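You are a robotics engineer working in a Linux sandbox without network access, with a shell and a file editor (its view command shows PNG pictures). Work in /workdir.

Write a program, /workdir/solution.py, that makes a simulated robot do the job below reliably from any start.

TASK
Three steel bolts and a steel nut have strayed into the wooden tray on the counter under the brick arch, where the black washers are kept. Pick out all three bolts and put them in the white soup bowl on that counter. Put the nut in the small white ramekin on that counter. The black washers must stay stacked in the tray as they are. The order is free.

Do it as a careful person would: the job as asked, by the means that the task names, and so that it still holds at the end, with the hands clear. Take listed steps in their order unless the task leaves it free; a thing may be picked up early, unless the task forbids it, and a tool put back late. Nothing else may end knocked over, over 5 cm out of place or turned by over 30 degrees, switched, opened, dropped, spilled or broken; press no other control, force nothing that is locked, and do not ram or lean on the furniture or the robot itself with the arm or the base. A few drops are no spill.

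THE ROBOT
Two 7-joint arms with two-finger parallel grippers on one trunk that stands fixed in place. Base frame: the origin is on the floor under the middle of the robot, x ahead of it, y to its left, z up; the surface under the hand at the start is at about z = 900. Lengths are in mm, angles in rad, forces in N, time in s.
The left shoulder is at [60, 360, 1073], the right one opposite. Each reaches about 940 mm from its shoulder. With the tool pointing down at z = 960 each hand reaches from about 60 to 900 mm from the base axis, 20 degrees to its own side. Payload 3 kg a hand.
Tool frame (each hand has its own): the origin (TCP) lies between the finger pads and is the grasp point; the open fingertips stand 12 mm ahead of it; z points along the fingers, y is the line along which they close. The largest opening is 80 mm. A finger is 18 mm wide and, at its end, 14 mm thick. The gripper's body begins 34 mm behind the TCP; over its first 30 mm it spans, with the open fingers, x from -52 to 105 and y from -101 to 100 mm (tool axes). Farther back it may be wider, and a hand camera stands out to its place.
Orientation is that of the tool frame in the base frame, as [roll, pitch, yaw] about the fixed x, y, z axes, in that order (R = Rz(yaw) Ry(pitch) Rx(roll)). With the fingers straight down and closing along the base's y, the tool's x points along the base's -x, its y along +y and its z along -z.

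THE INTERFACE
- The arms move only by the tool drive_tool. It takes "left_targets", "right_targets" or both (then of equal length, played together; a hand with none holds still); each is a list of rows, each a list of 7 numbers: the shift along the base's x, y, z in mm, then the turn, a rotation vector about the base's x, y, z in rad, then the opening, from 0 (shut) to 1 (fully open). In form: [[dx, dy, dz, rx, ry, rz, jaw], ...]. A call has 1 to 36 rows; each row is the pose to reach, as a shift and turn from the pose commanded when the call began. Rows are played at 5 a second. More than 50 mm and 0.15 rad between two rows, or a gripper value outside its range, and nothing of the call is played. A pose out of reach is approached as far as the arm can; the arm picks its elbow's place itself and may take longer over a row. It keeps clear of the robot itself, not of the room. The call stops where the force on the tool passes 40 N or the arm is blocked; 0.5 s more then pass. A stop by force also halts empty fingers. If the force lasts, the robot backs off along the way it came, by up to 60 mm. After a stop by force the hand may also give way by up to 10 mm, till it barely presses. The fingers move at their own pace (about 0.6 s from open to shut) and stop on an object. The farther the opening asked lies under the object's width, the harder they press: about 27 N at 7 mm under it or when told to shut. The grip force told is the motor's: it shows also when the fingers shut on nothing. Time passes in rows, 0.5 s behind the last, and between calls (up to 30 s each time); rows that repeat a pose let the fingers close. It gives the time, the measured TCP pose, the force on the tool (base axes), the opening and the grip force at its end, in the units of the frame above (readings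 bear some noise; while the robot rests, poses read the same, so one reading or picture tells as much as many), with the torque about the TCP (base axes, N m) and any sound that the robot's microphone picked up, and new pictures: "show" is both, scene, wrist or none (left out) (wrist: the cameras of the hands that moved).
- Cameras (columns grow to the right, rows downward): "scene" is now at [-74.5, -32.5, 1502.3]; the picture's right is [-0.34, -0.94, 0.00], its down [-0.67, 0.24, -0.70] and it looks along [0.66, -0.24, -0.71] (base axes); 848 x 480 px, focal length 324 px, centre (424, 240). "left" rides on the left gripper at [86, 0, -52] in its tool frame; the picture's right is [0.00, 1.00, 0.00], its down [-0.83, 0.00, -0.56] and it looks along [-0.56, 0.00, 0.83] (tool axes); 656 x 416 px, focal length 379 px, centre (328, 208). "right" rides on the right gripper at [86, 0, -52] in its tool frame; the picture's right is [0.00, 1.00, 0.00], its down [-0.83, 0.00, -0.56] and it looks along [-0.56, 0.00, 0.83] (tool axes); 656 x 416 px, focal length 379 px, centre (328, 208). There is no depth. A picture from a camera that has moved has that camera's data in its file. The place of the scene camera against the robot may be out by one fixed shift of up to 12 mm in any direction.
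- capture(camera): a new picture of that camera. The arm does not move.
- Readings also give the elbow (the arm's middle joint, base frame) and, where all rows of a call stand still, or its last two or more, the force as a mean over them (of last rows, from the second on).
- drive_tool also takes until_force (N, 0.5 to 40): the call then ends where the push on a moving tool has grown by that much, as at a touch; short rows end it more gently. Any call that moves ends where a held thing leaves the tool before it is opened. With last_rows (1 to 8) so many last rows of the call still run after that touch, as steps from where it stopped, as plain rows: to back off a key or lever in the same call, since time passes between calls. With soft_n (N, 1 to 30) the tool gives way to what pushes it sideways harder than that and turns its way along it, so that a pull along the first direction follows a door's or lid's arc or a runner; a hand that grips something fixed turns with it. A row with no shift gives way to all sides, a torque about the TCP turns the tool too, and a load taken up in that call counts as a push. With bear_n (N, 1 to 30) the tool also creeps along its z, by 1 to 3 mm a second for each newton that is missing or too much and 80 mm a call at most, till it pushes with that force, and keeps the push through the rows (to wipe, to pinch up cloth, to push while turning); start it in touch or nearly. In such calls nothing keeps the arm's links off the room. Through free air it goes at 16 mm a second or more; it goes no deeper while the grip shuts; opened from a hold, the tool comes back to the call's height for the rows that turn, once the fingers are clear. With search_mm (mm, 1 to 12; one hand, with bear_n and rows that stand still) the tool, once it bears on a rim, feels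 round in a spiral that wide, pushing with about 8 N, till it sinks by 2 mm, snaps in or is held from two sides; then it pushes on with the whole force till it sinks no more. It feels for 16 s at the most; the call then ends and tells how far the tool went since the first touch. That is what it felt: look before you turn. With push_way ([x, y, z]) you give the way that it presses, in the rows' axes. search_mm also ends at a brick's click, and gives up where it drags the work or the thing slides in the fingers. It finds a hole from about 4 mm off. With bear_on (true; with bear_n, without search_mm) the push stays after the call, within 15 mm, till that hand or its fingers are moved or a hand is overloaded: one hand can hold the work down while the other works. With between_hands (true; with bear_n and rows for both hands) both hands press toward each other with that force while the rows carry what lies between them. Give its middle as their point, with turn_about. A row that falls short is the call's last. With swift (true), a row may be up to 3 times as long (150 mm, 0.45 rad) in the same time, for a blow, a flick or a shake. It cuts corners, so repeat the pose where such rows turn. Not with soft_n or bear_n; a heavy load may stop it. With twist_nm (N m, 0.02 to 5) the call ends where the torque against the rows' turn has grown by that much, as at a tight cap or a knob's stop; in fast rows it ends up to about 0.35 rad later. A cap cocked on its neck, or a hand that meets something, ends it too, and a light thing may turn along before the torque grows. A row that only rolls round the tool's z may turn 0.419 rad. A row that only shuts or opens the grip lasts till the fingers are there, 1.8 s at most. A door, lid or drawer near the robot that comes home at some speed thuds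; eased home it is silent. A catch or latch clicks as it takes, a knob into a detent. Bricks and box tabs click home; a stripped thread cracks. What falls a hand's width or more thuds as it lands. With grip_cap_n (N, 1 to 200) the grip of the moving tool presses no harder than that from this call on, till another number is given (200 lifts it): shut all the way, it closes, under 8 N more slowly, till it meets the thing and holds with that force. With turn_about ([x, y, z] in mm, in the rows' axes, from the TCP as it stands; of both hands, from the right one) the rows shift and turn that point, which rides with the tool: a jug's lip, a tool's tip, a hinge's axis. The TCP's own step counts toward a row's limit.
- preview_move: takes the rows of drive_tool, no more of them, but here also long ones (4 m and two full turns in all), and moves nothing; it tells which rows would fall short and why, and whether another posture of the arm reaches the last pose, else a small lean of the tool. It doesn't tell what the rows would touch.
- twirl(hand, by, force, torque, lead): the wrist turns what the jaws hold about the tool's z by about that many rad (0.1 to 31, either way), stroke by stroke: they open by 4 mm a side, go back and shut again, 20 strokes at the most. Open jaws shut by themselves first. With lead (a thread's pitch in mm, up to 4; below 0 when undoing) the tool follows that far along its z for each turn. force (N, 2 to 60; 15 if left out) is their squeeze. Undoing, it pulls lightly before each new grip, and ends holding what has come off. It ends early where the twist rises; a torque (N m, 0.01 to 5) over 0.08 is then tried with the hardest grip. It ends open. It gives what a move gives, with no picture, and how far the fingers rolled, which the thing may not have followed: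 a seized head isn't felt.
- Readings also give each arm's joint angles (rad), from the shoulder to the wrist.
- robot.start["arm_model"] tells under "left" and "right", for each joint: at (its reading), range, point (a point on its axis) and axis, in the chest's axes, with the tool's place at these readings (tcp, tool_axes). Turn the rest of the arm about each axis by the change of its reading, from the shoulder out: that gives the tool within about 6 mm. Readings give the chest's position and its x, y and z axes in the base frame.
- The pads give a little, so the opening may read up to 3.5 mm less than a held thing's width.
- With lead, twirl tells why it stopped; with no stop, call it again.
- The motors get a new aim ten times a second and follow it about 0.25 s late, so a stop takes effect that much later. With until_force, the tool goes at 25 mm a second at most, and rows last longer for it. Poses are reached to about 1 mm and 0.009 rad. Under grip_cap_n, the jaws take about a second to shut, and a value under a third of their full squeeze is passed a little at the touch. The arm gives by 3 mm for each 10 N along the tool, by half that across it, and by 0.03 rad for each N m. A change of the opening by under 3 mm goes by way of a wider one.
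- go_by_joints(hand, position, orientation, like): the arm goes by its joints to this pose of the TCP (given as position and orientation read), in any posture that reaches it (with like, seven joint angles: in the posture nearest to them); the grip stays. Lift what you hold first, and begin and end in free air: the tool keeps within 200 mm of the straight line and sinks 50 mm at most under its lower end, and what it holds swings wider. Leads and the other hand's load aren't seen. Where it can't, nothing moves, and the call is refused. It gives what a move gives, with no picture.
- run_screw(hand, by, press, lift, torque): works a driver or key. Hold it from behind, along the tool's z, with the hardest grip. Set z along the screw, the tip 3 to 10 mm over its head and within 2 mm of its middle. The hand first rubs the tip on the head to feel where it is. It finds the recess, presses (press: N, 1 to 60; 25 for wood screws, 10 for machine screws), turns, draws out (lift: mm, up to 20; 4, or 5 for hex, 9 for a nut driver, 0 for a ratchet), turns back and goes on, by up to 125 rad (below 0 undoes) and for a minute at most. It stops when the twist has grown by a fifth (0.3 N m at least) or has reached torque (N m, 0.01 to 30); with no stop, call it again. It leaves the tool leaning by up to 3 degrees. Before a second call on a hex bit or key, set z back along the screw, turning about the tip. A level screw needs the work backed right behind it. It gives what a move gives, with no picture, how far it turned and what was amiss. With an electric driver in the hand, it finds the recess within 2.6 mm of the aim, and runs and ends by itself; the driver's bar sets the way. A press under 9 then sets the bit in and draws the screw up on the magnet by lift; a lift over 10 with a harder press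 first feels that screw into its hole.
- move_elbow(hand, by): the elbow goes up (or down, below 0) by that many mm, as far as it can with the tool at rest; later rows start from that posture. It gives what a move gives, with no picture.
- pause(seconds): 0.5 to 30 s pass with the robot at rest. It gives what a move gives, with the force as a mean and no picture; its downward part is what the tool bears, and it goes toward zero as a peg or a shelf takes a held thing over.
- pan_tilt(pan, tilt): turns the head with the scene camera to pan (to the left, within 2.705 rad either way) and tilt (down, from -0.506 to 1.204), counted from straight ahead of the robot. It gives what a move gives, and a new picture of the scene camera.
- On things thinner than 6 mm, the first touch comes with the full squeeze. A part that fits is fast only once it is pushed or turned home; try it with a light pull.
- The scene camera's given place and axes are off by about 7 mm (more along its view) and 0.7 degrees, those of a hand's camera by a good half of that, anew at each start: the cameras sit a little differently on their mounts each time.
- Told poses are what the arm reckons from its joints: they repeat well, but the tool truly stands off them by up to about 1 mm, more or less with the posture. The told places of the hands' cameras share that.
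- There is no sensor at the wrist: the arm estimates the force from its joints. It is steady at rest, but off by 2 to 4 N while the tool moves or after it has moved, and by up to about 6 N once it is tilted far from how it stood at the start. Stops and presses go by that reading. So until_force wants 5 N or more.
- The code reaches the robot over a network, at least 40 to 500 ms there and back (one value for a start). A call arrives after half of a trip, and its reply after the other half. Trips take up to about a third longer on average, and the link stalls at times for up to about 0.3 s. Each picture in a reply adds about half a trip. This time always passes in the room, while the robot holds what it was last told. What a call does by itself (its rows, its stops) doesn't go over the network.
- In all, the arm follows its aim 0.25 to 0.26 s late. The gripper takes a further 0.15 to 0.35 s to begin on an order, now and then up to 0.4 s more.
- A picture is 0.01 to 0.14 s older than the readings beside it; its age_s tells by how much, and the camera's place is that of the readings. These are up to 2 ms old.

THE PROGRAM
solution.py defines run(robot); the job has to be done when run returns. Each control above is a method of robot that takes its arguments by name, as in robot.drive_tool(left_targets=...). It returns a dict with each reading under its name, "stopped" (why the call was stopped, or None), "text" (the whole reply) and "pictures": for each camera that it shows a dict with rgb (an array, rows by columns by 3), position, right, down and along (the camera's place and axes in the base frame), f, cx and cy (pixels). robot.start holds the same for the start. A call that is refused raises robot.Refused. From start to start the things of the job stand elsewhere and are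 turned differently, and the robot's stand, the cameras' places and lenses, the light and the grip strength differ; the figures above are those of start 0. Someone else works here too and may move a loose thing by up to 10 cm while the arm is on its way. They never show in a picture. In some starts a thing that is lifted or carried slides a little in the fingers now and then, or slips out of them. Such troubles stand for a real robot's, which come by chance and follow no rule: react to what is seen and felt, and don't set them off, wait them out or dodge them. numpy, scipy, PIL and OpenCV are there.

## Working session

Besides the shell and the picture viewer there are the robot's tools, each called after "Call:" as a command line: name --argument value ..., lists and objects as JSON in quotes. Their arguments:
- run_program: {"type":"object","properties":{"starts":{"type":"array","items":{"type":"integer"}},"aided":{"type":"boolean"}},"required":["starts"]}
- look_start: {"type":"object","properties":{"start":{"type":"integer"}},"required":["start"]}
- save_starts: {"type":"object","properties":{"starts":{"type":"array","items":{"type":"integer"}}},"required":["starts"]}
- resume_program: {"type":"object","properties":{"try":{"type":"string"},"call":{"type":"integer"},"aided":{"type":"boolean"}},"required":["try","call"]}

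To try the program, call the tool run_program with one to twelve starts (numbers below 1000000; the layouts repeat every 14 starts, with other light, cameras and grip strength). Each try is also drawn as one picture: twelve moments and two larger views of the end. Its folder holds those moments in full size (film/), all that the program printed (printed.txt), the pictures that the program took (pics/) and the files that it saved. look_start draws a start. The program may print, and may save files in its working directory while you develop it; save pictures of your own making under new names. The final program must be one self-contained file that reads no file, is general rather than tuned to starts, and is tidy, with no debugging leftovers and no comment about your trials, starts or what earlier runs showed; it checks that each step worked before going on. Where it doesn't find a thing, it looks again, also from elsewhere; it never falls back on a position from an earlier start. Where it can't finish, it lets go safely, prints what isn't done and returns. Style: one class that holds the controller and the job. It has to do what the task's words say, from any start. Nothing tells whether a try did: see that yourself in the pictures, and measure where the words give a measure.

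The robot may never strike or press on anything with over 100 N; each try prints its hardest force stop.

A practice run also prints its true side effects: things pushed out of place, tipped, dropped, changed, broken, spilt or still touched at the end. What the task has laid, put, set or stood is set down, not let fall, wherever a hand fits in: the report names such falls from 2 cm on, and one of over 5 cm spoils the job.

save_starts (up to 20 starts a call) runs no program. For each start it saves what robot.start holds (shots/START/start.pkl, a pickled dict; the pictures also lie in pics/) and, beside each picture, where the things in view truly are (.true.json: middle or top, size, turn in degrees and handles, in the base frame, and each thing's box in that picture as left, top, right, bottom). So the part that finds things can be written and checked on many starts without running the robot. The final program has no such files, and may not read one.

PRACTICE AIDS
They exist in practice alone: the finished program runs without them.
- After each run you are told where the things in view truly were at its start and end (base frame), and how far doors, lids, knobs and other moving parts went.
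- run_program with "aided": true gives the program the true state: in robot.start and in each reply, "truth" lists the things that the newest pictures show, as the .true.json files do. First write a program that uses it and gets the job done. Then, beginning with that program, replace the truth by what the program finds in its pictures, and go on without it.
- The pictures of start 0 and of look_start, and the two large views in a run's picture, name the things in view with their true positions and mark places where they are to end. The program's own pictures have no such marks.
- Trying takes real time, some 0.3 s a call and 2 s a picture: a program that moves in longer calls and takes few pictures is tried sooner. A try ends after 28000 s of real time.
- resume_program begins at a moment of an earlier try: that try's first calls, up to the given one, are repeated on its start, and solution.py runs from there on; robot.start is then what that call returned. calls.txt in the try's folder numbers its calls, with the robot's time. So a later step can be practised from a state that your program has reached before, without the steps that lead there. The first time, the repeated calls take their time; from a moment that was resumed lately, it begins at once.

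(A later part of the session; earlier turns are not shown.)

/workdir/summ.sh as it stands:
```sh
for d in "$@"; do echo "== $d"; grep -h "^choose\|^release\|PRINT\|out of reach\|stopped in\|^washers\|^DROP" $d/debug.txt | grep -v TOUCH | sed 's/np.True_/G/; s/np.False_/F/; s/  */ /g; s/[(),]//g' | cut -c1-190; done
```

Call:
run_program --starts '[42,43,47,50,55,41]' --aided true

```text
start 42: the program ran to its end; ended at 312 s after 136 calls; force stops 0; side effects: none; picture: runs/015_start42/film.png
truly, at the start (base frame, mm): bolt middle [782.0, 155.0, 912.0], turned 180.0 degrees; soup bowl middle [782.0, -218.0, 924.0], turned 160.0 degrees; bolt middle [702.0, 35.0, 912.0], turned 180.0 degrees; bolt middle [782.0, 35.0, 912.0], turned 180.0 degrees; nut middle [702.0, 155.0, 911.0], turned -180.0 degrees; ramekin middle [786.0, -386.0, 925.0], turned 95.0 degrees; tap washer middle [742.0, 95.0, 909.0], turned -180.0 degrees; tap washer middle [742.0, 95.0, 915.0], turned 180.0 degrees; tap washer middle [742.0, 95.0, 921.0], turned 180.0 degrees; batter jug middle [659.0, 402.0, 955.0], turned 150.0 degrees; fruit tray middle [742.0, 95.0, 917.0], turned -180.0 degrees; wafer iron switch middle [860.0, 332.0, 927.0], turned to -11.0 degrees (shut -11.0, open 11.0)
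truly, at the end (base frame, mm): bolt middle [789.0, -198.0, 916.0], turned -21.0 degrees; soup bowl middle [782.0, -218.0, 924.0], turned 160.0 degrees; bolt middle [772.0, -227.0, 911.0], turned 114.0 degrees; bolt middle [782.0, -209.0, 911.0], turned 127.0 degrees; nut middle [790.0, -385.0, 909.0], turned 159.0 degrees; ramekin middle [786.0, -386.0, 925.0], turned 95.0 degrees; tap washer middle [742.0, 95.0, 921.0], turned -180.0 degrees; batter jug middle [659.0, 402.0, 955.0], turned 150.0 degrees
truly, parts that move: wafer iron switch turns from -11 (shut) to 11 (open) degrees: -11 at the start, -11 to -11 on the way, -11 at the end; wafer iron lid turns from 0 (shut) to 92 (open) degrees: -0 at the start, -0 to -0 on the way, -0 at the end; air fryer heat knob turns from 0 (shut) to 150 (open) degrees: 0 at the start, 0 to 0 on the way, 0 at the end; air fryer timer turns from 0 (shut) to 240 (open) degrees: 0 at the start, 0 to 0 on the way, 0 at the end; blender dial turns from 0 (shut) to 100 (open) degrees: 0 at the start, 0 to 0 on the way, 0 at the end
Done: the bolts and the nut are in their vessels.

start 43: the program ran to its end; ended at 685 s after 245 calls; force stops 0; side effects: none; picture: runs/015_start43/film.png
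truly, at the start (base frame, mm): bolt middle [832.0, 155.0, 912.0], turned 180.0 degrees; soup bowl middle [878.0, -280.0, 924.0], turned 24.0 degrees; bolt middle [752.0, 35.0, 912.0], turned 180.0 degrees; bolt middle [832.0, 35.0, 912.0], turned 180.0 degrees; nut middle [752.0, 155.0, 911.0], turned -180.0 degrees; ramekin middle [807.0, -481.0, 925.0], turned 60.0 degrees; tap washer middle [792.0, 95.0, 909.0], turned -180.0 degrees; tap washer middle [792.0, 95.0, 915.0], turned 180.0 degrees; tap washer middle [792.0, 95.0, 921.0], turned 180.0 degrees; batter jug middle [709.0, 402.0, 955.0], turned 150.0 degrees; fruit tray middle [792.0, 95.0, 917.0], turned -180.0 degrees
truly, at the end (base frame, mm): soup bowl middle [887.0, -304.0, 924.0], turned 20.0 degrees; bolt middle [881.0, -319.0, 911.0], turned 151.0 degrees; ramekin middle [807.0, -481.0, 925.0], turned 60.0 degrees; tap washer middle [792.0, 95.0, 921.0], turned 180.0 degrees; batter jug middle [709.0, 402.0, 955.0], turned 150.0 degrees
truly, parts that move: wafer iron switch turns from -11 (shut) to 11 (open) degrees: -11 at the start, -11 to -11 on the way, -11 at the end; wafer iron lid turns from 0 (shut) to 92 (open) degrees: -0 at the start, -0 to -0 on the way, -0 at the end; blender dial turns from 0 (shut) to 100 (open) degrees: 0 at the start, 0 to 0 on the way, 0 at the end; air fryer heat knob turns from 0 (shut) to 150 (open) degrees: 0 at the start, 0 to 0 on the way, 0 at the end; air fryer basket slides from 0 (shut) to 160 (open) mm: 0 at the start, 0 to 0 on the way, 0 at the end; air fryer timer turns from 0 (shut) to 240 (open) degrees: 0 at the start, 0 to 0 on the way, 0 at the end
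Done: the bolts and the nut are in their vessels.

start 47: the program ran to its end; ended at 357 s after 146 calls; force stops 0; side effects: none; picture: runs/015_start47/film.png
truly, at the start (base frame, mm): bolt middle [732.0, 155.0, 912.0], turned 180.0 degrees; soup bowl middle [566.0, -395.0, 924.0], turned 110.0 degrees; bolt middle [652.0, 35.0, 912.0], turned 180.0 degrees; bolt middle [732.0, 35.0, 912.0], turned 180.0 degrees; nut middle [652.0, 155.0, 911.0], turned -180.0 degrees; ramekin middle [802.0, -291.0, 925.0], turned -122.0 degrees; tap washer middle [692.0, 95.0, 909.0], turned -180.0 degrees; tap washer middle [692.0, 95.0, 915.0], turned 180.0 degrees; tap washer middle [692.0, 95.0, 921.0], turned 180.0 degrees; batter jug middle [609.0, 402.0, 955.0], turned 150.0 degrees; fruit tray middle [692.0, 95.0, 917.0], turned -180.0 degrees; wafer iron switch middle [810.0, 332.0, 927.0], turned to -11.0 degrees (shut -11.0, open 11.0)
truly, at the end (base frame, mm): bolt middle [561.0, -385.0, 914.0], turned 136.0 degrees; soup bowl middle [566.0, -395.0, 924.0], turned 110.0 degrees; bolt middle [574.0, -381.0, 911.0], turned 144.0 degrees; bolt middle [552.0, -409.0, 911.0], turned 139.0 degrees; ramekin middle [802.0, -291.0, 925.0], turned -122.0 degrees; tap washer middle [692.0, 95.0, 921.0], turned -180.0 degrees; batter jug middle [609.0, 402.0, 955.0], turned 150.0 degrees; air fryer heat knob middle [830.0, -812.0, 1135.0], turned to 0.0 degrees (shut 0.0, open 150.0); blender lid middle [950.0, -585.0, 1267.0], turned -118.0 degrees; blender dial middle [870.0, -542.0, 987.0], turned to 0.0 degrees (shut 0.0, open 100.0)
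truly, parts that move: wafer iron switch turns from -11 (shut) to 11 (open) degrees: -11 at the start, -11 to -11 on the way, -11 at the end; wafer iron lid turns from 0 (shut) to 92 (open) degrees: -0 at the start, -0 to -0 on the way, -0 at the end; scale pan slides from 0 (shut) to 20 (open) mm: 0 at the start, 0 to 0 on the way, 0 at the end; scale needle turns from 0 (shut) to 365 (open) degrees: 0 at the start, 0 to 0 on the way, 0 at the end; air fryer heat knob turns from 0 (shut) to 150 (open) degrees: 0 at the start, 0 to 0 on the way, 0 at the end; blender dial turns from 0 (shut) to 100 (open) degrees: 0 at the start, 0 to 0 on the way, 0 at the end
Done: the bolts and the nut are in their vessels.

start 50: the program ran to its end; ended at 380 s after 158 calls; force stops 0; side effects: bolt was dropped, not set down; bolt was let fall 5 cm into its place; picture: runs/015_start50/film.png
truly, at the start (base frame, mm): bolt middle [732.0, 205.0, 912.0], turned 180.0 degrees; soup bowl middle [657.0, -87.0, 924.0], turned -4.0 degrees; bolt middle [652.0, 85.0, 912.0], turned 180.0 degrees; bolt middle [732.0, 85.0, 912.0], turned 180.0 degrees; nut middle [652.0, 205.0, 911.0], turned 180.0 degrees; ramekin middle [601.0, -291.0, 925.0], turned -64.0 degrees; tap washer middle [692.0, 145.0, 909.0], turned 180.0 degrees; tap washer middle [692.0, 145.0, 915.0], turned 180.0 degrees; tap washer middle [692.0, 145.0, 921.0], turned 180.0 degrees; batter jug middle [609.0, 452.0, 955.0], turned 150.0 degrees; fruit tray middle [692.0, 145.0, 917.0], turned 180.0 degrees
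truly, at the end (base frame, mm): bolt middle [637.0, -119.0, 919.0], turned -152.0 degrees; soup bowl middle [649.0, -121.0, 924.0], turned -5.0 degrees; bolt middle [644.0, -112.0, 911.0], turned 159.0 degrees; bolt middle [648.0, -139.0, 911.0], turned 178.0 degrees; nut middle [601.0, -291.0, 909.0], turned 166.0 degrees; ramekin middle [601.0, -291.0, 925.0], turned -64.0 degrees; tap washer middle [693.0, 145.0, 921.0], turned 180.0 degrees; batter jug middle [609.0, 452.0, 955.0], turned 150.0 degrees; air fryer heat knob middle [830.0, -763.0, 1135.0], turned to 0.0 degrees (shut 0.0, open 150.0); air fryer timer middle [800.0, -829.0, 1135.0], turned to 0.0 degrees (shut 0.0, open 240.0); blender lid middle [950.0, -535.0, 1267.0], turned -118.0 degrees; blender dial middle [870.0, -493.0, 987.0], turned to 0.0 degrees (shut 0.0, open 100.0)
truly, parts that move: wafer iron switch turns from -11 (shut) to 11 (open) degrees: -11 at the start, -11 to -11 on the way, -11 at the end; wafer iron lid turns from 0 (shut) to 92 (open) degrees: -0 at the start, -0 to -0 on the way, -0 at the end; blender dial turns from 0 (shut) to 100 (open) degrees: 0 at the start, 0 to 0 on the way, 0 at the end; air fryer heat knob turns from 0 (shut) to 150 (open) degrees: 0 at the start, 0 to 0 on the way, 0 at the end; air fryer timer turns from 0 (shut) to 240 (open) degrees: 0 at the start, 0 to 0 on the way, 0 at the end
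Done: the bolts and the nut are in their vessels.

start 55: the program ran to its end; ended at 467 s after 190 calls; force stops 0; side effects: tap washer was pushed out of place; tap washer was pushed out of place; bolt was dropped, not set down; tap washer was to be left alone; bolt was let fall 6 cm into its place; picture: runs/015_start55/film.png
truly, at the start (base frame, mm): bolt middle [782.0, 155.0, 912.0], turned 180.0 degrees; soup bowl middle [612.0, -156.0, 924.0], turned -12.0 degrees; bolt middle [702.0, 35.0, 912.0], turned 180.0 degrees; bolt middle [782.0, 35.0, 912.0], turned 180.0 degrees; nut middle [702.0, 155.0, 911.0], turned -180.0 degrees; ramekin middle [623.0, -404.0, 925.0], turned 130.0 degrees; tap washer middle [742.0, 95.0, 909.0], turned -180.0 degrees; tap washer middle [742.0, 95.0, 915.0], turned 180.0 degrees; tap washer middle [742.0, 95.0, 921.0], turned 180.0 degrees; batter jug middle [659.0, 402.0, 955.0], turned 150.0 degrees; fruit tray middle [742.0, 95.0, 917.0], turned -180.0 degrees; wafer iron switch middle [860.0, 332.0, 927.0], turned to -11.0 degrees (shut -11.0, open 11.0); wafer iron lid middle [986.0, 320.0, 977.0], turned to -0.0 degrees (shut 0.0, open 92.0)
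truly, at the end (base frame, mm): bolt middle [612.0, -157.0, 911.0], turned 157.0 degrees; soup bowl middle [612.0, -156.0, 924.0], turned -12.0 degrees; bolt middle [603.0, -175.0, 911.0], turned 160.0 degrees; bolt middle [619.0, -140.0, 911.0], turned 159.0 degrees; nut middle [695.0, 102.0, 916.0], turned -56.0 degrees; ramekin middle [623.0, -404.0, 925.0], turned 130.0 degrees; tap washer middle [622.0, -405.0, 907.0], turned 165.0 degrees; tap washer middle [635.0, -402.0, 912.0], turned 164.0 degrees; tap washer middle [647.0, -400.0, 912.0], turned 162.0 degrees; batter jug middle [659.0, 402.0, 955.0], turned 150.0 degrees
truly, parts that move: wafer iron switch turns from -11 (shut) to 11 (open) degrees: -11 at the start, -11 to -11 on the way, -11 at the end; wafer iron lid turns from 0 (shut) to 92 (open) degrees: -0 at the start, -0 to -0 on the way, -0 at the end; blender dial turns from 0 (shut) to 100 (open) degrees: 0 at the start, 0 to 0 on the way, 0 at the end; air fryer heat knob turns from 0 (shut) to 150 (open) degrees: 0 at the start, 0 to 0 on the way, 0 at the end
Not done: the washers were not seen to stand as they did.

start 41: the program ran to its end; ended at 462 s after 189 calls; force stops 0; side effects: bolt was dropped, not set down; bolt was let fall 6 cm into its place; picture: runs/015_start41/film.png
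truly, at the start (base frame, mm): bolt middle [782.0, 155.0, 912.0], turned 180.0 degrees; soup bowl middle [612.0, -156.0, 924.0], turned -12.0 degrees; bolt middle [702.0, 35.0, 912.0], turned 180.0 degrees; bolt middle [782.0, 35.0, 912.0], turned 180.0 degrees; nut middle [702.0, 155.0, 911.0], turned 180.0 degrees; ramekin middle [623.0, -404.0, 925.0], turned 130.0 degrees; tap washer middle [742.0, 95.0, 909.0], turned 180.0 degrees; tap washer middle [742.0, 95.0, 915.0], turned 180.0 degrees; tap washer middle [742.0, 95.0, 921.0], turned 180.0 degrees; fruit tray middle [742.0, 95.0, 917.0], turned 180.0 degrees; batter jug middle [659.0, 402.0, 955.0], turned 150.0 degrees; wafer iron switch middle [860.0, 332.0, 927.0], turned to -11.0 degrees (shut -11.0, open 11.0)
truly, at the end (base frame, mm): bolt middle [602.0, -148.0, 920.0], turned -89.0 degrees; soup bowl middle [612.0, -156.0, 924.0], turned -13.0 degrees; bolt middle [602.0, -158.0, 911.0], turned 162.0 degrees; bolt middle [614.0, -145.0, 911.0], turned 176.0 degrees; nut middle [625.0, -396.0, 909.0], turned 171.0 degrees; ramekin middle [623.0, -404.0, 925.0], turned 130.0 degrees; tap washer middle [742.0, 95.0, 921.0], turned 180.0 degrees; batter jug middle [659.0, 402.0, 955.0], turned 150.0 degrees
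truly, parts that move: wafer iron switch turns from -11 (shut) to 11 (open) degrees: -11 at the start, -11 to -11 on the way, -11 at the end; wafer iron lid turns from 0 (shut) to 92 (open) degrees: -0 at the start, -0 to -0 on the way, -0 at the end; blender dial turns from 0 (shut) to 100 (open) degrees: 0 at the start, 0 to 0 on the way, 0 at the end; air fryer heat knob turns from 0 (shut) to 150 (open) degrees: 0 at the start, 0 to 0 on the way, 0 at the end
Done: the bolts and the nut are in their vessels.
```

```bash
cd /workdir && cp sol.py solution.py; for s in 55 43 50; do bash summ.sh runs/015_start$s | grep -v "^release" | sed 's/dtype=float32 np.int64//' | cut -c1-135 ; done
```

```text
== runs/015_start55
washers [742. 96.] 380 [0. 1.]
washers [742. 96.] 380 [0. 1.]
choose bolt [702.32 36.11 912.3 -0.01 0.07 0. ] 'left' [706.31 36.07 920.  -0.01 0.  0. ] 36 1.3 G 5.2
PRINT The bolt does not lie as planned for; starting over.
choose bolt [728.3 -15.7 912.3 6.18 0.07 0. ] None 1.3
PRINT There is no room to grip the bolt; drawing it into the open.
PRINT drag left [727.93 -8.13 928.92 1.2 0.1 0. ] [-25. 25.] 5
PRINT dragged True
PRINT Looking for a bolt.
choose bolt [703.54 8.47 912.3 6.17 0.07 0. ] 'left' [707.51 8.01 920.  -0.12 0.  0. ] 18 8.7 G 4.8
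DROP bolt [ 616. -144.] [-117 68 -210]
PRINT The bolt slipped out of the fingers.
choose bolt [782.16 35.71 912.3 -0.01 0.07 0. ] 'left' [785.45 35.66 920.84 -0.01 0.1  0. ] 36 4.2 G 5.2
DROP bolt [705. -53.] [-19 -58 -310]
PRINT The bolt slipped out of the fingers.
choose bolt [699.17 -67.57 906.3 0.39 0.07 0. ] 'left' [694.84 -69.38 914.84 0.39 0.1  0. ] 18 16.2 G 5.1
choose nut [702.88 155.33 911. -0.02 1.57 0. ] 'right' [701.66 154.66 921.55 0.51 0.2  0. ] 47.0 13.1 G 3.4
DROP nut [635. 81.] [-13 -158 -435]
PRINT The nut slipped out of the fingers.
PRINT Looking for a nut.
choose nut [638.68 -40.08 905. 0.29 1.57 0. ] 'right' [638.68 -40.08 914.  -2.33 0.  0. ] 47.0 10.7 G 2.3
PRINT The nut does not lie as planned for; starting over.
PRINT Looking for a nut.
choose nut [636.24 -41.23 905. 0.32 1.57 0. ] 'right' [636.24 -41.23 914.  -2.3  0.  0. ] 47.0 10.6 G 3.2
PRINT The nut does not lie as planned for; starting over.
PRINT Looking for a nut.
choose nut [637.49 -41.6 905. 0.31 1.57 0. ] 'right' [637.49 -41.6  914.  -2.31 0.  0. ] 47.0 10.6 G 2.9
PRINT The nut does not lie as planned for; starting over.
choose bolt [780.32 155.63 912.3 0.01 0.07 0. ] 'left' [784.31 155.65 920.  0.01 0.  0. ] 36 1.3 G 4.4
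DROP bolt [610. 80.] [-38 -155 -434]
PRINT The bolt slipped out of the fingers.
choose bolt [596.01 100.93 906.3 6.17 0.07 0. ] 'left' [599.97 100.47 914.  -0.12 0.  0. ] 36 1.5 G 4.4
choose nut [752.81 100.29 911. 0.25 1.57 0. ] None 0.8
PRINT There is no room to grip the nut; drawing it into the open.
PRINT drag left [768.61 102.31 929.84 -0. 0.1 0. ] [32. 13.] 5
PRINT dragged True
PRINT Looking for a nut.
choose nut [761.54 102.88 912.5 3.47 -1.24 -0.23] 'right' [759.56 102.26 922.12 0.3  0.3  0. ] 39.42806350898093 24.5 G 3.1
PRINT The nut does not lie as planned for; starting over.
choose nut [756.76 102.01 912.5 3.32 -1.24 -0.23] 'right' [754.25 100.95 922.56 0.4  0.4  0. ] 32.92806350898093 37.6 G 2.5
washers [680. 104.] 243 [ 33.5 503.5]
PRINT Not done: the washers were not seen to stand as they did.
== runs/015_start43
washers [792. 94.] 376 [ 0.5 -0.5]
washers [792. 94.] 376 [ 0.5 -0.5]
choose bolt [832.04 34.11 912.3 -0. 0.07 0. ] 'right' [832.67 34.1  922.85 -0.  0.5  0. ] 36 18.4 G 2.7
choose bolt [752.27 34.52 912.3 -0.01 0.07 0. ] 'right' [755.56 34.49 920.84 -0.01 0.1  0. ] 36 4.2 G 2.9
DROP bolt [ 830. -173.] [-137 -36 -258]
PRINT The bolt slipped out of the fingers.
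choose bolt [ 796.35 -195.1 906.3 5.21 0.07 0. ] 'right' [ 797.59 -197.39 915.55 -1.08 0.2  0. ] 36 9.6 G 2.2
choose bolt [831.28 156.53 912.3 0. 0.07 0. ] 'left' [834.57 156.54 920.84 0.  0.1  0. ] 36 4.2 G RELAY 1.9
PRINT The bolt does not lie as planned for; starting over.
choose bolt [818.76 179.53 912.3 0.14 0.07 0. ] 'left' [822.01 180.  920.84 0.14 0.1  0. ] 26 8.4 G RELAY 1.9
DROP bolt [675. -58.] [-36 -219 -392]
PRINT The bolt slipped out of the fingers.
choose bolt [732.31 -48.15 906.3 3.32 0.07 0. ] None 1.4
PRINT There is no room to grip the bolt; drawing it into the open.
PRINT drag right [732.38 -55.87 923.34 -1.2 0.1 0. ] [ -0. -35.] 5
PRINT dragged False
PRINT Looking for a bolt.
choose bolt [731.51 -49.48 906.3 3.39 0.07 0. ] None 1.1
PRINT There is no room to grip the bolt; drawing it into the open.
PRINT drag right [728.81 -59.18 922.5 -0. 0. 0. ] [ -0. -35.] 5
PRINT dragged True
choose nut [752. 155.67 911. 0.01 1.57 0. ] 'left' [752.  155.67 920.  -0.52 0.  0. ] 47.0 7.0 G RELAY 1.4
DROP nut [681. 41.] [-17 -295 -486]
PRINT The nut slipped out of the fingers.
choose nut [681.71 60.97 905. -0.02 1.57 0. ] 'right' [681.71 60.97 914.  -0.04 0.  0. ] 50.0 18.1 G 2.6
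PRINT Looking for a bolt.
choose bolt [731.96 -83.77 907.42 -2.92 0.07 -1.12] 'right' [727.39 -84.82 914.84 0.23 0.1  0. ] 36 1.3 G 2.0
PRINT The bolt slipped out of the fingers.
choose bolt [702.71 -79.89 906.3 5.06 0.07 0. ] 'right' [704.07 -83.64 914.  -1.22 0.  0. ] 36 3.7 G 2.0
 [154 t=391.3] r 13 [843.6 -258.6 975.7] [3.138 0.089 -2.394] [1.2 1.8 -0.4] 0.0 33.7 stopped in row 12 right hand: the held thing left
PRINT The bolt slipped out of the fingers.
PRINT Looking for a bolt.
choose bolt [ 862.9 -213.98 906.3 3.75 0.07 0. ] None 0.8
PRINT The bolt lies under the bowl's wall; easing the bowl aside.
PRINT drag right [ 883.05 -278. 937.12 -0. 0.3 0. ] [ 10. -37.] 10
PRINT dragged True
PRINT The bowl is not seen where it was; looking for it.
PRINT Looking for a bolt.
choose bolt [ 862.5 -214.12 906.14 -2.54 0.11 -0.07] None 0.9
PRINT Looking for a bolt.
choose bolt [ 867.85 -210.08 904.63 0.58 -0.06 0.2 ] None 1.4
PRINT There is no room to grip the bolt; drawing it into the open.
PRINT drag right [ 888.88 -196.85 922.24 -0.6 0.4 0. ] [-13. 32.] 5
PRINT dragged True
PRINT Looking for a bolt.
choose bolt [ 850.59 -184.28 904.76 -2.53 0.12 0.07] 'right' [ 841.5  -189.83 917.06 -2.53 -0.1  0.1 ] 18 32.8 G 1.6
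washers [792. 94.] 377 [ 0.5 -1.5]
PRINT Done: the bolts and the nut are in their vessels.
== runs/015_start50
washers [692. 144.] 376 [ 0.5 -0.5]
washers [692. 144.] 376 [ 0.5 -0.5]
choose bolt [652.21 84.63 912.3 0. 0.07 0. ] 'left' [656.2  84.64 920.  0.  0.  0. ] 36 1.3 G 5.0
DROP bolt [662. -76.] [-92 68 -174]
PRINT The bolt slipped out of the fingers.
choose bolt [732.28 84.36 912.3 0. 0.07 0. ] 'left' [736.27 84.38 920.  0.  0.  0. ] 36 1.3 G 4.9
DROP bolt [714. 18.] [2 -39 -279]
PRINT The bolt slipped out of the fingers.
choose bolt [717.8 43.62 912.3 -0.02 0.07 0. ] None 1.2
PRINT There is no room to grip the bolt; drawing it into the open.
PRINT drag left [720.58 43.58 928.5 -0. 0. 0. ] [-13. 32.] 5
PRINT dragged True
PRINT Looking for a bolt.
choose bolt [704.42 73.96 912.3 0.02 0.07 0. ] 'left' [708.41 74.02 920.  0.02 0.  0. ] 36 1.3 G 5.0
choose nut [652.95 204.23 911. -0.01 1.57 0. ] 'left' [652.95 204.23 920.  0.51 0.  0. ] 47.0 7.0 G 3.4
DROP nut [642. 183.] [43 -191 -427]
PRINT The nut slipped out of the fingers.
choose nut [636.34 169.43 911. -0.12 1.57 0. ] 'right' [636.34 169.43 920.  0.41 0.  0. ] 47.0 6.8 G 3.6
choose bolt [732.14 204.74 912.3 0. 0.07 0. ] 'left' [736.13 204.75 920.  0.  0.  0. ] 36 1.3 G 4.4
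DROP bolt [690. -25.] [-41 11 -231]
PRINT The bolt slipped out of the fingers.
PRINT Looking for a bolt.
choose bolt [677.48 -11.01 906.3 0.17 0.07 0. ] None 1.0
PRINT The bolt lies under the bowl's wall; easing the bowl aside.
PRINT drag left [664.06 -64.32 920.84 1.35 0.1 0. ] [-10. -37.] 10
PRINT dragged True
PRINT The bowl is not seen where it was; looking for it.
PRINT Looking for a bolt.
choose bolt [677.88 -11.03 906.3 0.18 0.07 0. ] None 1.2
PRINT There is no room to grip the bolt; drawing it into the open.
PRINT drag left [680.62 -10.55 922.5 -0. 0. 0. ] [ 32. -13.] 5
PRINT dragged True
PRINT Looking for a bolt.
choose bolt [708.49 -22.97 906.3 0.11 0.07 0. ] 'left' [712.45 -22.53 916.  0.11 0.  0. ] 18 14.7 G 3.5
washers [692. 144.] 371 [-0.5 -0.5]
PRINT Done: the bolts and the nut are in their vessels.
```

```bash
cd /workdir && wc -l sol.py && sed -n 1,420p sol.py
```

```text
1130 sol.py
"""Sorts stray steel parts out of a tray: the bolts into the soup bowl, the nut into the ramekin.

The hand cameras are first calibrated on the counter's pattern and map the counter. Tray, vessels and parts are found
by fitting their outlines to the pictures. Grips and releases are planned against a height map of these things. A
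part that no single arm can take all the way is set down on free counter, where the other hand takes it over.

Lengths are in mm, in the base frame. A hand's pose is (x, y, z, yaw, pitch, roll): yaw is the way to the camera's
side of the hand, and pitch leans the fingers that way. A part's pose is (x, y, z, yaw, slope, spin) of its axis.
"""
from contextlib import suppress
from itertools import combinations, product
from types import SimpleNamespace

import cv2
import numpy as np
from scipy import ndimage
from scipy.optimize import least_squares
from scipy.spatial.transform import Rotation

HANDS = ("left", "right")
SIDE = {"left": 1, "right": -1}
OTHER = {"left": "right", "right": "left"}
SHOULDERS = {hand: np.array([60.0, 360.0 * SIDE[hand], 1073.0]) for hand in HANDS}
UPPER_ARM, FOREARM, FULL_STRETCH = 326.6, 392.8, 711.0
WRIST_BEHIND, WRIST_ASIDE = 207.0, 88.0
CAMERA, SIGHT = np.array([86.0, 0.0, -52.0]), np.array([-0.5, 0.0, 0.866])
HAND_CORNERS = np.array([(105, 0, -37), (0, -101, -34), (0, 101, -34), (0, 0, -WRIST_BEHIND)])
FINGERTIP = 12.0
FULL_OPENING = 80.0
UP = np.array([0, 0, 1.0, 0, 0, 0])

COUNTER = 900.0
CARRY_LEVEL = COUNTER + 76
TRAVEL_LEVEL = COUNTER + 105
REST = np.array([520, 540, COUNTER + 360, 0.5, 0.2, 0])
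REST_JOINTS = [-0.35, -0.33, 0.0, 2.0, 0.0, 1.3, -3.0]
AREA = np.array([[380.0, -800.0], [1100.0, 620.0]])

# half: half of the outer size; round: the corners' radius; lip: the rim's width; edge: the height at which its outline
# shows; the inside falls from the rim's height to the floor's between the two distances "wall" from the outline;
# flare: how far the rim stands out over the foot.
HOLDERS = {
    "tray": SimpleNamespace(half=(95, 130), round=10, lip=5.5, edge=34, rim=35, floor=6, wall=(6, 7), flare=0),
    "bowl": SimpleNamespace(half=(80, 80), round=80, lip=0.5, edge=45, rim=48, floor=5, wall=(5, 43), flare=42),
    "ramekin": SimpleNamespace(half=(50, 50), round=50, lip=7.5, edge=47, rim=50, floor=4, wall=(7, 18), flare=0),
}
# prisms: (sides, corner radius, from, to, weights of the edges at "from", at "to" and lengthwise) along the axis;
# face: points on the face that is up; rest: the middle's height and the axis's slope when the part lies flat.
PARTS = {
    "bolt": SimpleNamespace(
        count=3, goal="bowl", rest=(6.3, 0.07),
        prisms=((6, 5.0, -30, 23, (3, 0, 1)), (6, 9.2, 23, 30, (3, 3, 1))),
        face=np.array([(x, 0, 3) for x in np.linspace(-27, 27, 10)])),
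    "nut": SimpleNamespace(
        count=1, goal="ramekin", rest=(5.0, np.pi / 2),
        prisms=((6, 12.1, -5, 5, (1, 1, 1)), (12, 5.6, -5, 5, (0, 0.4, 0))),
        face=np.array([(5, 8.3 * np.cos(a), 8.3 * np.sin(a)) for a in np.arange(8) * np.pi / 4])),
}
WASHERS = SimpleNamespace(radius=11.0, middle=COUNTER + 15, top=COUNTER + 24)

# The hand and its pose for each overview, with z above the counter; the second round is for what the first misses.
SURVEYS = (
    (("left", 600, 250, 170, 2.9, 0.15), ("left", 680, 330, 300, 1.57, 0.15), ("left", 600, 250, 170, 0, 0.3),
     ("right", 620, -300, 170, -2.9, 0.15), ("right", 680, -470, 300, -1.57, 0.15), ("right", 620, -300, 170, 0, 0.3),
     ("right", 650, -80, 360, 0, 0.6), ("right", 650, -450, 360, -0.15, 0.6),
     ("left", 620, -20, 330, -0.3, 0.55), ("left", 650, 200, 360, 0, 0.6)),
    (("left", 700, 400, 330, 0.2, 0.7), ("right", 730, -100, 330, 0.1, 0.75), ("right", 730, -300, 330, 0, 0.75),
     ("right", 600, -520, 330, -0.4, 0.6), ("left", 730, 100, 330, -0.1, 0.75)),
)
WIDE_MARGIN, TIGHT_MARGIN = 3, 1
NEARLY_SHUT = 3.0
BOWL_SHIFT = 38.0
PITCHES = np.arange(-3, 8) / 10
MAX_ATTEMPTS = 12
MAX_KNOCKS = 2
SLIP_FELT_AFTER_ROWS = 3


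class Sorter:
    """The controller and the job."""

    def __init__(self, robot):
        self.robot = robot
        self.reading = robot.start
        self.hand = HANDS[0]
        self.yaw = {hand: SIDE[hand] * np.pi for hand in HANDS}
        self.opening = {hand: FULL_OPENING for hand in HANDS}
        self.mounts = {hand: np.zeros(6) for hand in HANDS}
        self.casts = {hand: 0.0 for hand in HANDS}
        self.wires = {kind: self.wireframe(kind) for kind in PARTS}
        self.random = np.random.default_rng(0)
        self.cells = self.grid(*AREA, 1.0)
        self.bare = self.room = self.inland = self.open = self.skylines = self.washers = self.load = None
        self.places = {}
        self.least_fit = {name: 0.25 for name in HOLDERS}
        self.shifted = set()
        self.knocks = 0
        self.bowl_drawn = False
        self.trail = []
        self.parts = []

    # -------------------------------------------------------------- geometry

    @staticmethod
    def frame(poses):
        return Rotation.from_euler("ZYX", np.asarray(poses, float)[..., 3:] * [1, -1, 1]).as_matrix()

    def tool_axes(self, poses):
        return self.frame(poses) * [1, -1, -1]

    @staticmethod
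    def heading(angle):
        return np.stack([np.cos(angle), np.sin(angle)], -1)

    @staticmethod
    def distance(a, b):
        """The level distance between points."""
        return np.hypot(a[..., 0] - b[..., 0], a[..., 1] - b[..., 1])

    @staticmethod
    def at_height(pose, z):
        return np.array([*pose[:2], z, *pose[3:]])

    @staticmethod
    def grid(low, high, step):
        axes = [np.arange(a, b, step, dtype=np.float32) for a, b in zip(low, high)]
        return np.stack(np.meshgrid(*axes, indexing="ij"), -1)

    @staticmethod
    def cell(xy):
        """The index of points into the maps of the counter."""
        index = np.clip(xy[..., :2] - AREA[0] + 0.5, 0, AREA[1] - AREA[0] - 1).astype(int)
        return index[..., 0], index[..., 1]

    @staticmethod
    def gap_map(mask):
        """How far each cell of a map lies outside a mask; below 0 inside it."""
        return ndimage.distance_transform_edt(~mask) - ndimage.distance_transform_edt(mask)

    @staticmethod
    def choices(*values):
        """Every way to take one value from each list, as one array for each list."""
        return np.array(list(product(*values)), float).T

    def local(self, xy, centre, angle):
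        return (xy[..., :2] - centre[:2]) @ self.heading(angle + np.array([0, np.pi / 2])).T

    def placed(self, points, poses):
        return poses[..., None, :3] + points @ self.frame(poses).swapaxes(-1, -2)

    def depth_in(self, name, xy, place=None):
        """How far points lie inside a holder's outline; a place is (x, y, angle)."""
        holder, place = HOLDERS[name], self.places[name] if place is None else place
        beyond = np.abs(self.local(xy, place, place[2])) - holder.half + holder.round
        x, y = beyond[..., 0], beyond[..., 1]
        return holder.round - np.hypot(np.maximum(x, 0), np.maximum(y, 0)) - np.minimum(np.maximum(x, y), 0)

    def support(self, xy):
        """The height of counter, tray and vessels."""
        height = 0
        for name, holder in HOLDERS.items():
            depth = self.depth_in(name, xy)
            height = np.maximum(height, np.interp(depth, holder.wall, [holder.rim, holder.floor]) * (depth > 0))
        return COUNTER + height

    def underside(self, xy):
        """The height up to which there is room under a flared wall."""
        height = 0
        for name, holder in HOLDERS.items():
            if holder.flare:
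                height += np.interp(self.depth_in(name, xy), [0, holder.flare], [holder.edge, 0], left=0)
        return COUNTER + height

    def sunk(self, points):
        """How deep points lie in a wall or a floor; below 0 in free air."""
        return np.minimum(self.support(points) - points[..., 2], points[..., 2] - self.underside(points))

    def floor(self, xy):
        """The height of the level surface that a part can lie on."""
        return COUNTER + HOLDERS["tray"].floor * ((self.support(xy) > COUNTER) & (self.underside(xy) < COUNTER + 11))

    # --------------------------------------------------------------- cameras

    def capture(self, hand):
        return self.make_view(hand, self.robot.capture(camera=hand)["pictures"][hand])

    def make_view(self, hand, picture):
        """A hand camera's picture with its geometry, its edges, its greys and a mask of what the fingers leave clear."""
        view = SimpleNamespace(hand=hand, picture=picture, log=np.log(picture["rgb"].astype(np.float32) + 8))
        self.mount(view, self.mounts[hand])
        view.clear = np.ones(view.log.shape[:2], np.float32)
        pose, gap = self.pose(hand), self.reading[hand + "_width"] / 2
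        profile = ((-1, 13), (15, 13), (15, -5), (28, -22), (28, -34), (-1, -34))
        blocks = [[(x, side * (gap + y), z) for x in (-10, 10) for y, z in profile] for side in (-1, 1)]
        if self.holding(hand):
            blocks.append(list(product((-40, 40 if gap < 9 else 16), (-gap - 6, gap + 6), (-4, 20))))
        for block in blocks:
            corners = self.project(view, pose[:3] + np.array(block) @ self.tool_axes(pose).T)
            cv2.fillConvexPoly(view.clear, cv2.convexHull(corners.astype(np.int32)), 0)
        view.edges = self.edges(view.log - self.blur(view.log, 3), 1.0, 0.008)
        view.tone = self.blur(view.log.mean(-1), 0.8)
        view.grey = np.clip((0.6 - self.warmth(view, view.log)) / 0.3, 0, 1) * view.clear
        return view

    @staticmethod
    def mount(view, error):
        """Corrects the camera's told place by a shift (mm) and a turn (1/500 rad) in its own axes."""
        axes = np.column_stack([view.picture[name] for name in ("right", "down", "along")])
        view.origin = view.picture["position"] + axes @ error[:3]
        view.axes = axes @ Rotation.from_rotvec(error[3:] / 500).as_matrix()
        view.middle = np.array([view.picture["cx"], view.picture["cy"]]) - 0.5

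    @staticmethod
    def project(view, points):
        ahead = (points - view.origin) @ view.axes
        return (view.middle + view.picture["f"] * ahead[..., :2] / np.maximum(ahead[..., 2:], 1)).astype(np.float32)

    @staticmethod
    def unproject(view, pixels, z):
        rays = (pixels - view.middle) / view.picture["f"] @ view.axes[:, :2].T + view.axes[:, 2]
        return view.origin[:2] + rays[..., :2] * (z - view.origin[2]) / np.minimum(rays[..., 2:], -0.05)

    def sample(self, view, image, points):
        return cv2.remap(image, self.project(view, points), None, cv2.INTER_LINEAR)

    def from_above(self, view, xy, z):
        """The picture as it falls on the level plane at z, and where that is seen."""
        points = np.dstack([xy, np.full(xy.shape[:2], z)])
        seen = ndimage.minimum_filter(self.sample(view, view.clear, points) > 0.99, 7)
        return self.sample(view, view.log, points), seen

    @staticmethod
    def blur(image, sigma):
        return cv2.GaussianBlur(image.astype(np.float32), (0, 0), sigma)

    def edges(self, log, sigma, faint):
        """Cosine and sine of twice the gradient's direction; they fade where the gradient is faint."""
        smooth = self.blur(log, sigma)
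        u, v = cv2.Sobel(smooth, -1, 0, 1, scale=1 / 8), cv2.Sobel(smooth, -1, 1, 0, scale=1 / 8)
        uu, uv, vv = (cv2.transform(square, np.full((1, 3), 1 / 3)) for square in (u * u, u * v, v * v))
        return np.dstack([uu - vv, 2 * uv]) / (uu + vv + faint ** 2)[..., None]

    def warmth(self, view, log):
        """Red against blue: near 0 on porcelain and steel, near 1 on wood."""
        return self.blur(log[..., 0] - log[..., 2], 1) - self.casts[view.hand]

    @staticmethod
    def correlate(image, kernel):
        return cv2.filter2D(image.astype(np.float32), -1, kernel.astype(np.float32), borderType=cv2.BORDER_CONSTANT)

    def edge_match(self, edges, weights, normal):
        """At each place, how well edges agree with a template of weighted normal directions."""
        weights = weights / weights.sum()
        return (self.correlate(edges[..., 0], weights * np.cos(2 * normal))
                + self.correlate(edges[..., 1], weights * np.sin(2 * normal)))

    def calibrate(self, views):
        """Finds how the cameras sit on their mounts: all views must put a mark of the counter at one place."""
        finder = cv2.SIFT_create(1500, contrastThreshold=0.02)
        marks = [finder.detectAndCompute(cv2.cvtColor(view.picture["rgb"], cv2.COLOR_RGB2GRAY), None) for view in views]
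        pixels = [cv2.KeyPoint_convert(points) for points, _ in marks]
        first = np.cumsum([0] + [len(points) for points in pixels])
        pairs = np.array([(first[i] + match.queryIdx, first[j] + match.trainIdx)
                          for i, j in combinations(range(len(views)), 2)
                          for match in cv2.BFMatcher(crossCheck=True).match(marks[i][1], marks[j][1])])

        def gaps(errors):
            self.mounts = dict(zip(HANDS, errors.reshape(2, 6)))
            for view in views:
                self.mount(view, self.mounts[view.hand])
            spots = np.vstack([self.unproject(view, points, COUNTER) for view, points in zip(views, pixels)])
            return spots[pairs[:, 0]] - spots[pairs[:, 1]]

        errors = np.zeros(12)
        for limit in (30, 5, 2.5):
            near = np.linalg.norm(gaps(errors), axis=1) < limit
            errors = least_squares(lambda e: np.append(gaps(e)[near], 0.3 * e), errors, loss="soft_l1", f_scale=0.5).x
        gaps(errors)

    def map_counter(self, views):
        """The counter is bare where views from different places show the same pattern on it."""
        logs, seens = zip(*(self.from_above(view, self.cells, COUNTER) for view in views))
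        patterns = [(self.blur(log[..., 1], 1.2) - self.blur(log[..., 1], 3)) * seen for log, seen in zip(logs, seens)]
        strengths = [np.sqrt(self.blur(pattern ** 2, 4) + 1e-4) for pattern in patterns]
        agreed = np.zeros((len(views), *self.cells.shape[:2]), bool)
        for i, j in combinations(range(len(views)), 2):
            if self.distance(views[i].origin, views[j].origin) > 120:
                alike = self.blur(patterns[i] * patterns[j], 4) > 0.6 * strengths[i] * strengths[j]
                agreed[[i, j]] |= ndimage.grey_opening(alike, 17)
        self.bare = agreed.any(0)
        for hand in HANDS:
            warmths = [self.warmth(view, log)[mask] for view, log, mask in zip(views, logs, agreed) if view.hand == hand]
            self.casts[hand] += np.percentile(np.concatenate(warmths), 20)

    def map_room(self):
        """Maps how far each spot is from anything on the counter (room) and from the mapped counter's border (inland).

        Nothing tall stands on that counter or in front of it (open).
        """
        covered = self.support(self.cells) > COUNTER
        self.room = self.gap_map(covered | ~self.bare)
        worktop = ndimage.grey_closing(self.bare | ndimage.maximum_filter(covered, 61), 101)
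        self.inland = self.gap_map(~worktop)
        self.open = np.maximum.accumulate(worktop[::-1])[::-1]

    # ------------------------------------------------------ tray and vessels

    def best_place(self, views, name, low, high, step, angles):
        """The place between two corners where a holder's rim and colour fit best, how well, and how much is seen."""
        holder = HOLDERS[name]
        border = step * (np.hypot(*holder.half) // step + 4)
        xy, patch = self.grid(low - border, high + border, step), self.grid([-border] * 2, [border + step / 2] * 2, step)
        edges = colour = seen = 0
        for view in views:
            log, mask = self.from_above(view, xy, COUNTER + holder.edge)
            warmth = self.warmth(view, log)
            edges += mask[..., None] * self.edges(log, 0.7, 0.02)
            colour += 1.0 * mask * (warmth > 0.45 if name == "tray" else np.abs(warmth) < 0.22)
            seen += 1.0 * mask
        allowed, results = ((xy >= low) & (xy <= high)).all(-1), []
        for angle in angles:
            depth = self.depth_in(name, patch, np.array([0, 0, angle]))
            rim = np.exp(-(depth / step) ** 2) + np.exp(-((depth - holder.lip) / step) ** 2)
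            share = self.correlate(seen, rim / rim.sum())
            filled = self.correlate(colour, depth > 3) / (self.correlate(seen, depth > 3) + 1)
            fit = self.edge_match(edges, rim, np.arctan2(*np.gradient(depth)[::-1])) * filled
            merit = np.where(allowed, fit / (share + 0.25 * len(views)), -1)
            best = np.unravel_index(np.argmax(merit), merit.shape)
            results.append((merit[best], np.array([*xy[best], angle]), fit[best] / (share[best] + 0.01), share[best]))
        return max(results, key=lambda result: result[0])[1:]

    def refine_place(self, views, name, place):
        angles = place[2] + (np.linspace(-0.06, 0.06, 7) if name == "tray" else np.zeros(1))
        return self.best_place(views, name, place[:2] - 9, place[:2] + 9, 1.5 if name == "tray" else 1.0, angles)

    def locate(self, views, name, area):
        """Searches an area for a holder; gives its place, or None."""
        step, angles = (4.0, np.arange(-1.6, 1.6, 0.08)) if name == "tray" else (2.0, [0.0])
        place, fit, seen = self.refine_place(views, name, self.best_place(views, name, *area, step, angles)[0])
        return place if fit > 0.3 and seen > 1.2 else None

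    def follow_holders(self, view):
        """Corrects the places of the holders in view, and notes those that are no longer there."""
        for name in HOLDERS:
            if self.depth_in(name, view.origin) > 0.9 * (COUNTER - view.origin[2]):
                place, fit, seen = self.refine_place([view], name, self.places[name])
                if seen > 0.6 and fit > 0.4:
                    self.places[name] = place
                elif seen > 0.2 and fit < self.least_fit[name]:
                    self.shifted.add(name)

    def find_washers(self, view):
        """The stack is the darkest spot in the tray; gives its place and the size of its dark patch, or None."""
        if view is None:
            return None
        xy = self.grid(self.places["tray"][:2] - 160, self.places["tray"][:2] + 160, 1.0)
        log, seen = self.from_above(view, xy, WASHERS.middle)
        floor = self.depth_in("tray", xy) > 20
        inside = ndimage.minimum_filter(seen, 21) & floor
        if inside.sum() < 0.5 * floor.sum():
            return None
        place = xy[inside][np.argmin(self.blur(log[..., 0], 6)[inside])]
        red = log[inside & (self.distance(xy, place) < 45), 0]
        return SimpleNamespace(place=place, area=np.sum(red < 0.65 * np.percentile(red, 2) + 0.35 * np.median(red)))

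    # ----------------------------------------------------------------- parts

    @staticmethod
    def wireframe(kind):
        """Short pieces of a part's edges: their middles, runs and weights, and the normals of the faces at them."""
        pieces, axis = [], np.array([1.0, 0, 0])
        for sides, radius, start, end, weights in PARTS[kind].prisms:
            turn = np.arange(2 * sides + 2) * np.pi / sides
            spokes = np.column_stack([0 * turn, np.cos(turn), np.sin(turn)])
            for k in range(0, 2 * sides, 2):
                a, face, b, next_face = radius * spokes[k], spokes[k + 1], radius * spokes[k + 2], spokes[k + 3]
                lines = ((a + start * axis, b + start * axis, -axis), (a + end * axis, b + end * axis, axis),
                         (b + start * axis, b + end * axis, next_face))
                for (p, q, other), weight in zip(lines, weights):
                    count = int(np.ceil(np.linalg.norm(q - p) / 5.5)) if weight else 0
                    pieces += [(p + (q - p) * (i + 0.5) / count, (q - p) / count, weight, (face, other)) for i in range(count)]
        middles, runs, weights, normals = map(np.array, zip(*pieces))
        return SimpleNamespace(middles=middles, runs=runs, weights=weights, normals=normals)

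    def face(self, part):
        return self.placed(PARTS[part.kind].face, part.pose)

    def body(self, part):
        return self.placed(self.wires[part.kind].middles, part.pose)

    def part_match(self, view, kind, poses):
        """How well a part's visible edges and its plain grey face agree with the picture, for each pose."""
        wire, frames = self.wires[kind], self.frame(poses)
        camera = np.einsum("ni,nij->nj", view.origin - poses[:, :3], frames)
        facing = np.inner(camera, wire.normals) > (wire.middles[:, None] * wire.normals).sum(-1)
        on_top = facing & (np.inner(frames[:, 2], wire.normals) > 0.8)
        pixels = self.project(view, self.placed(wire.middles, poses))
        du, dv = np.moveaxis(self.project(view, self.placed(wire.middles + wire.runs, poses)) - pixels, -1, 0)
        length = np.hypot(du, dv) + 1e-6
        edges = cv2.remap(view.edges, pixels, None, cv2.INTER_LINEAR)
        clear = cv2.remap(view.clear, pixels, None, cv2.INTER_NEAREST)
        agreement = (edges[..., 0] * (du * du - dv * dv) - edges[..., 1] * 2 * du * dv) / length ** 2
        weights = (0.4 * facing.any(-1) + 0.6 * on_top.any(-1)) * wire.weights * length
        outline = (agreement * weights * clear).sum(1) / (weights * (0.6 * clear + 0.4)).sum(1)
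        face = self.placed(PARTS[kind].face, poses)
        grey = self.sample(view, view.grey, face).sum(1) / (self.sample(view, view.clear, face).sum(1) + 0.01)
        mottle = np.sort(np.abs(np.diff(self.sample(view, view.tone, face))))[:, :-2].mean(1)
        return outline * (0.3 + 0.7 * grey) / (1 + (mottle / 0.2) ** 2)

    def evolve(self, views, kind, poses, spread, rounds):
        """Improves a crowd of poses by keeping the best and scattering them ever less."""
        for scale in np.geomspace(1, 0.15, rounds):
            fits = np.mean([self.part_match(view, kind, poses) for view in views], 0)
            best = poses[np.argsort(-fits)[:12]]
            poses = np.vstack([best, np.repeat(best, 14, 0) + self.random.normal(size=(168, 6)) * spread * scale])
        return SimpleNamespace(kind=kind, pose=best[0], fit=fits.max())

    def fit_part(self, view, kind, guess):
        """The best sighting near a guessed pose, at the same height and slope."""
        poses = np.tile(guess, (600, 1))
```

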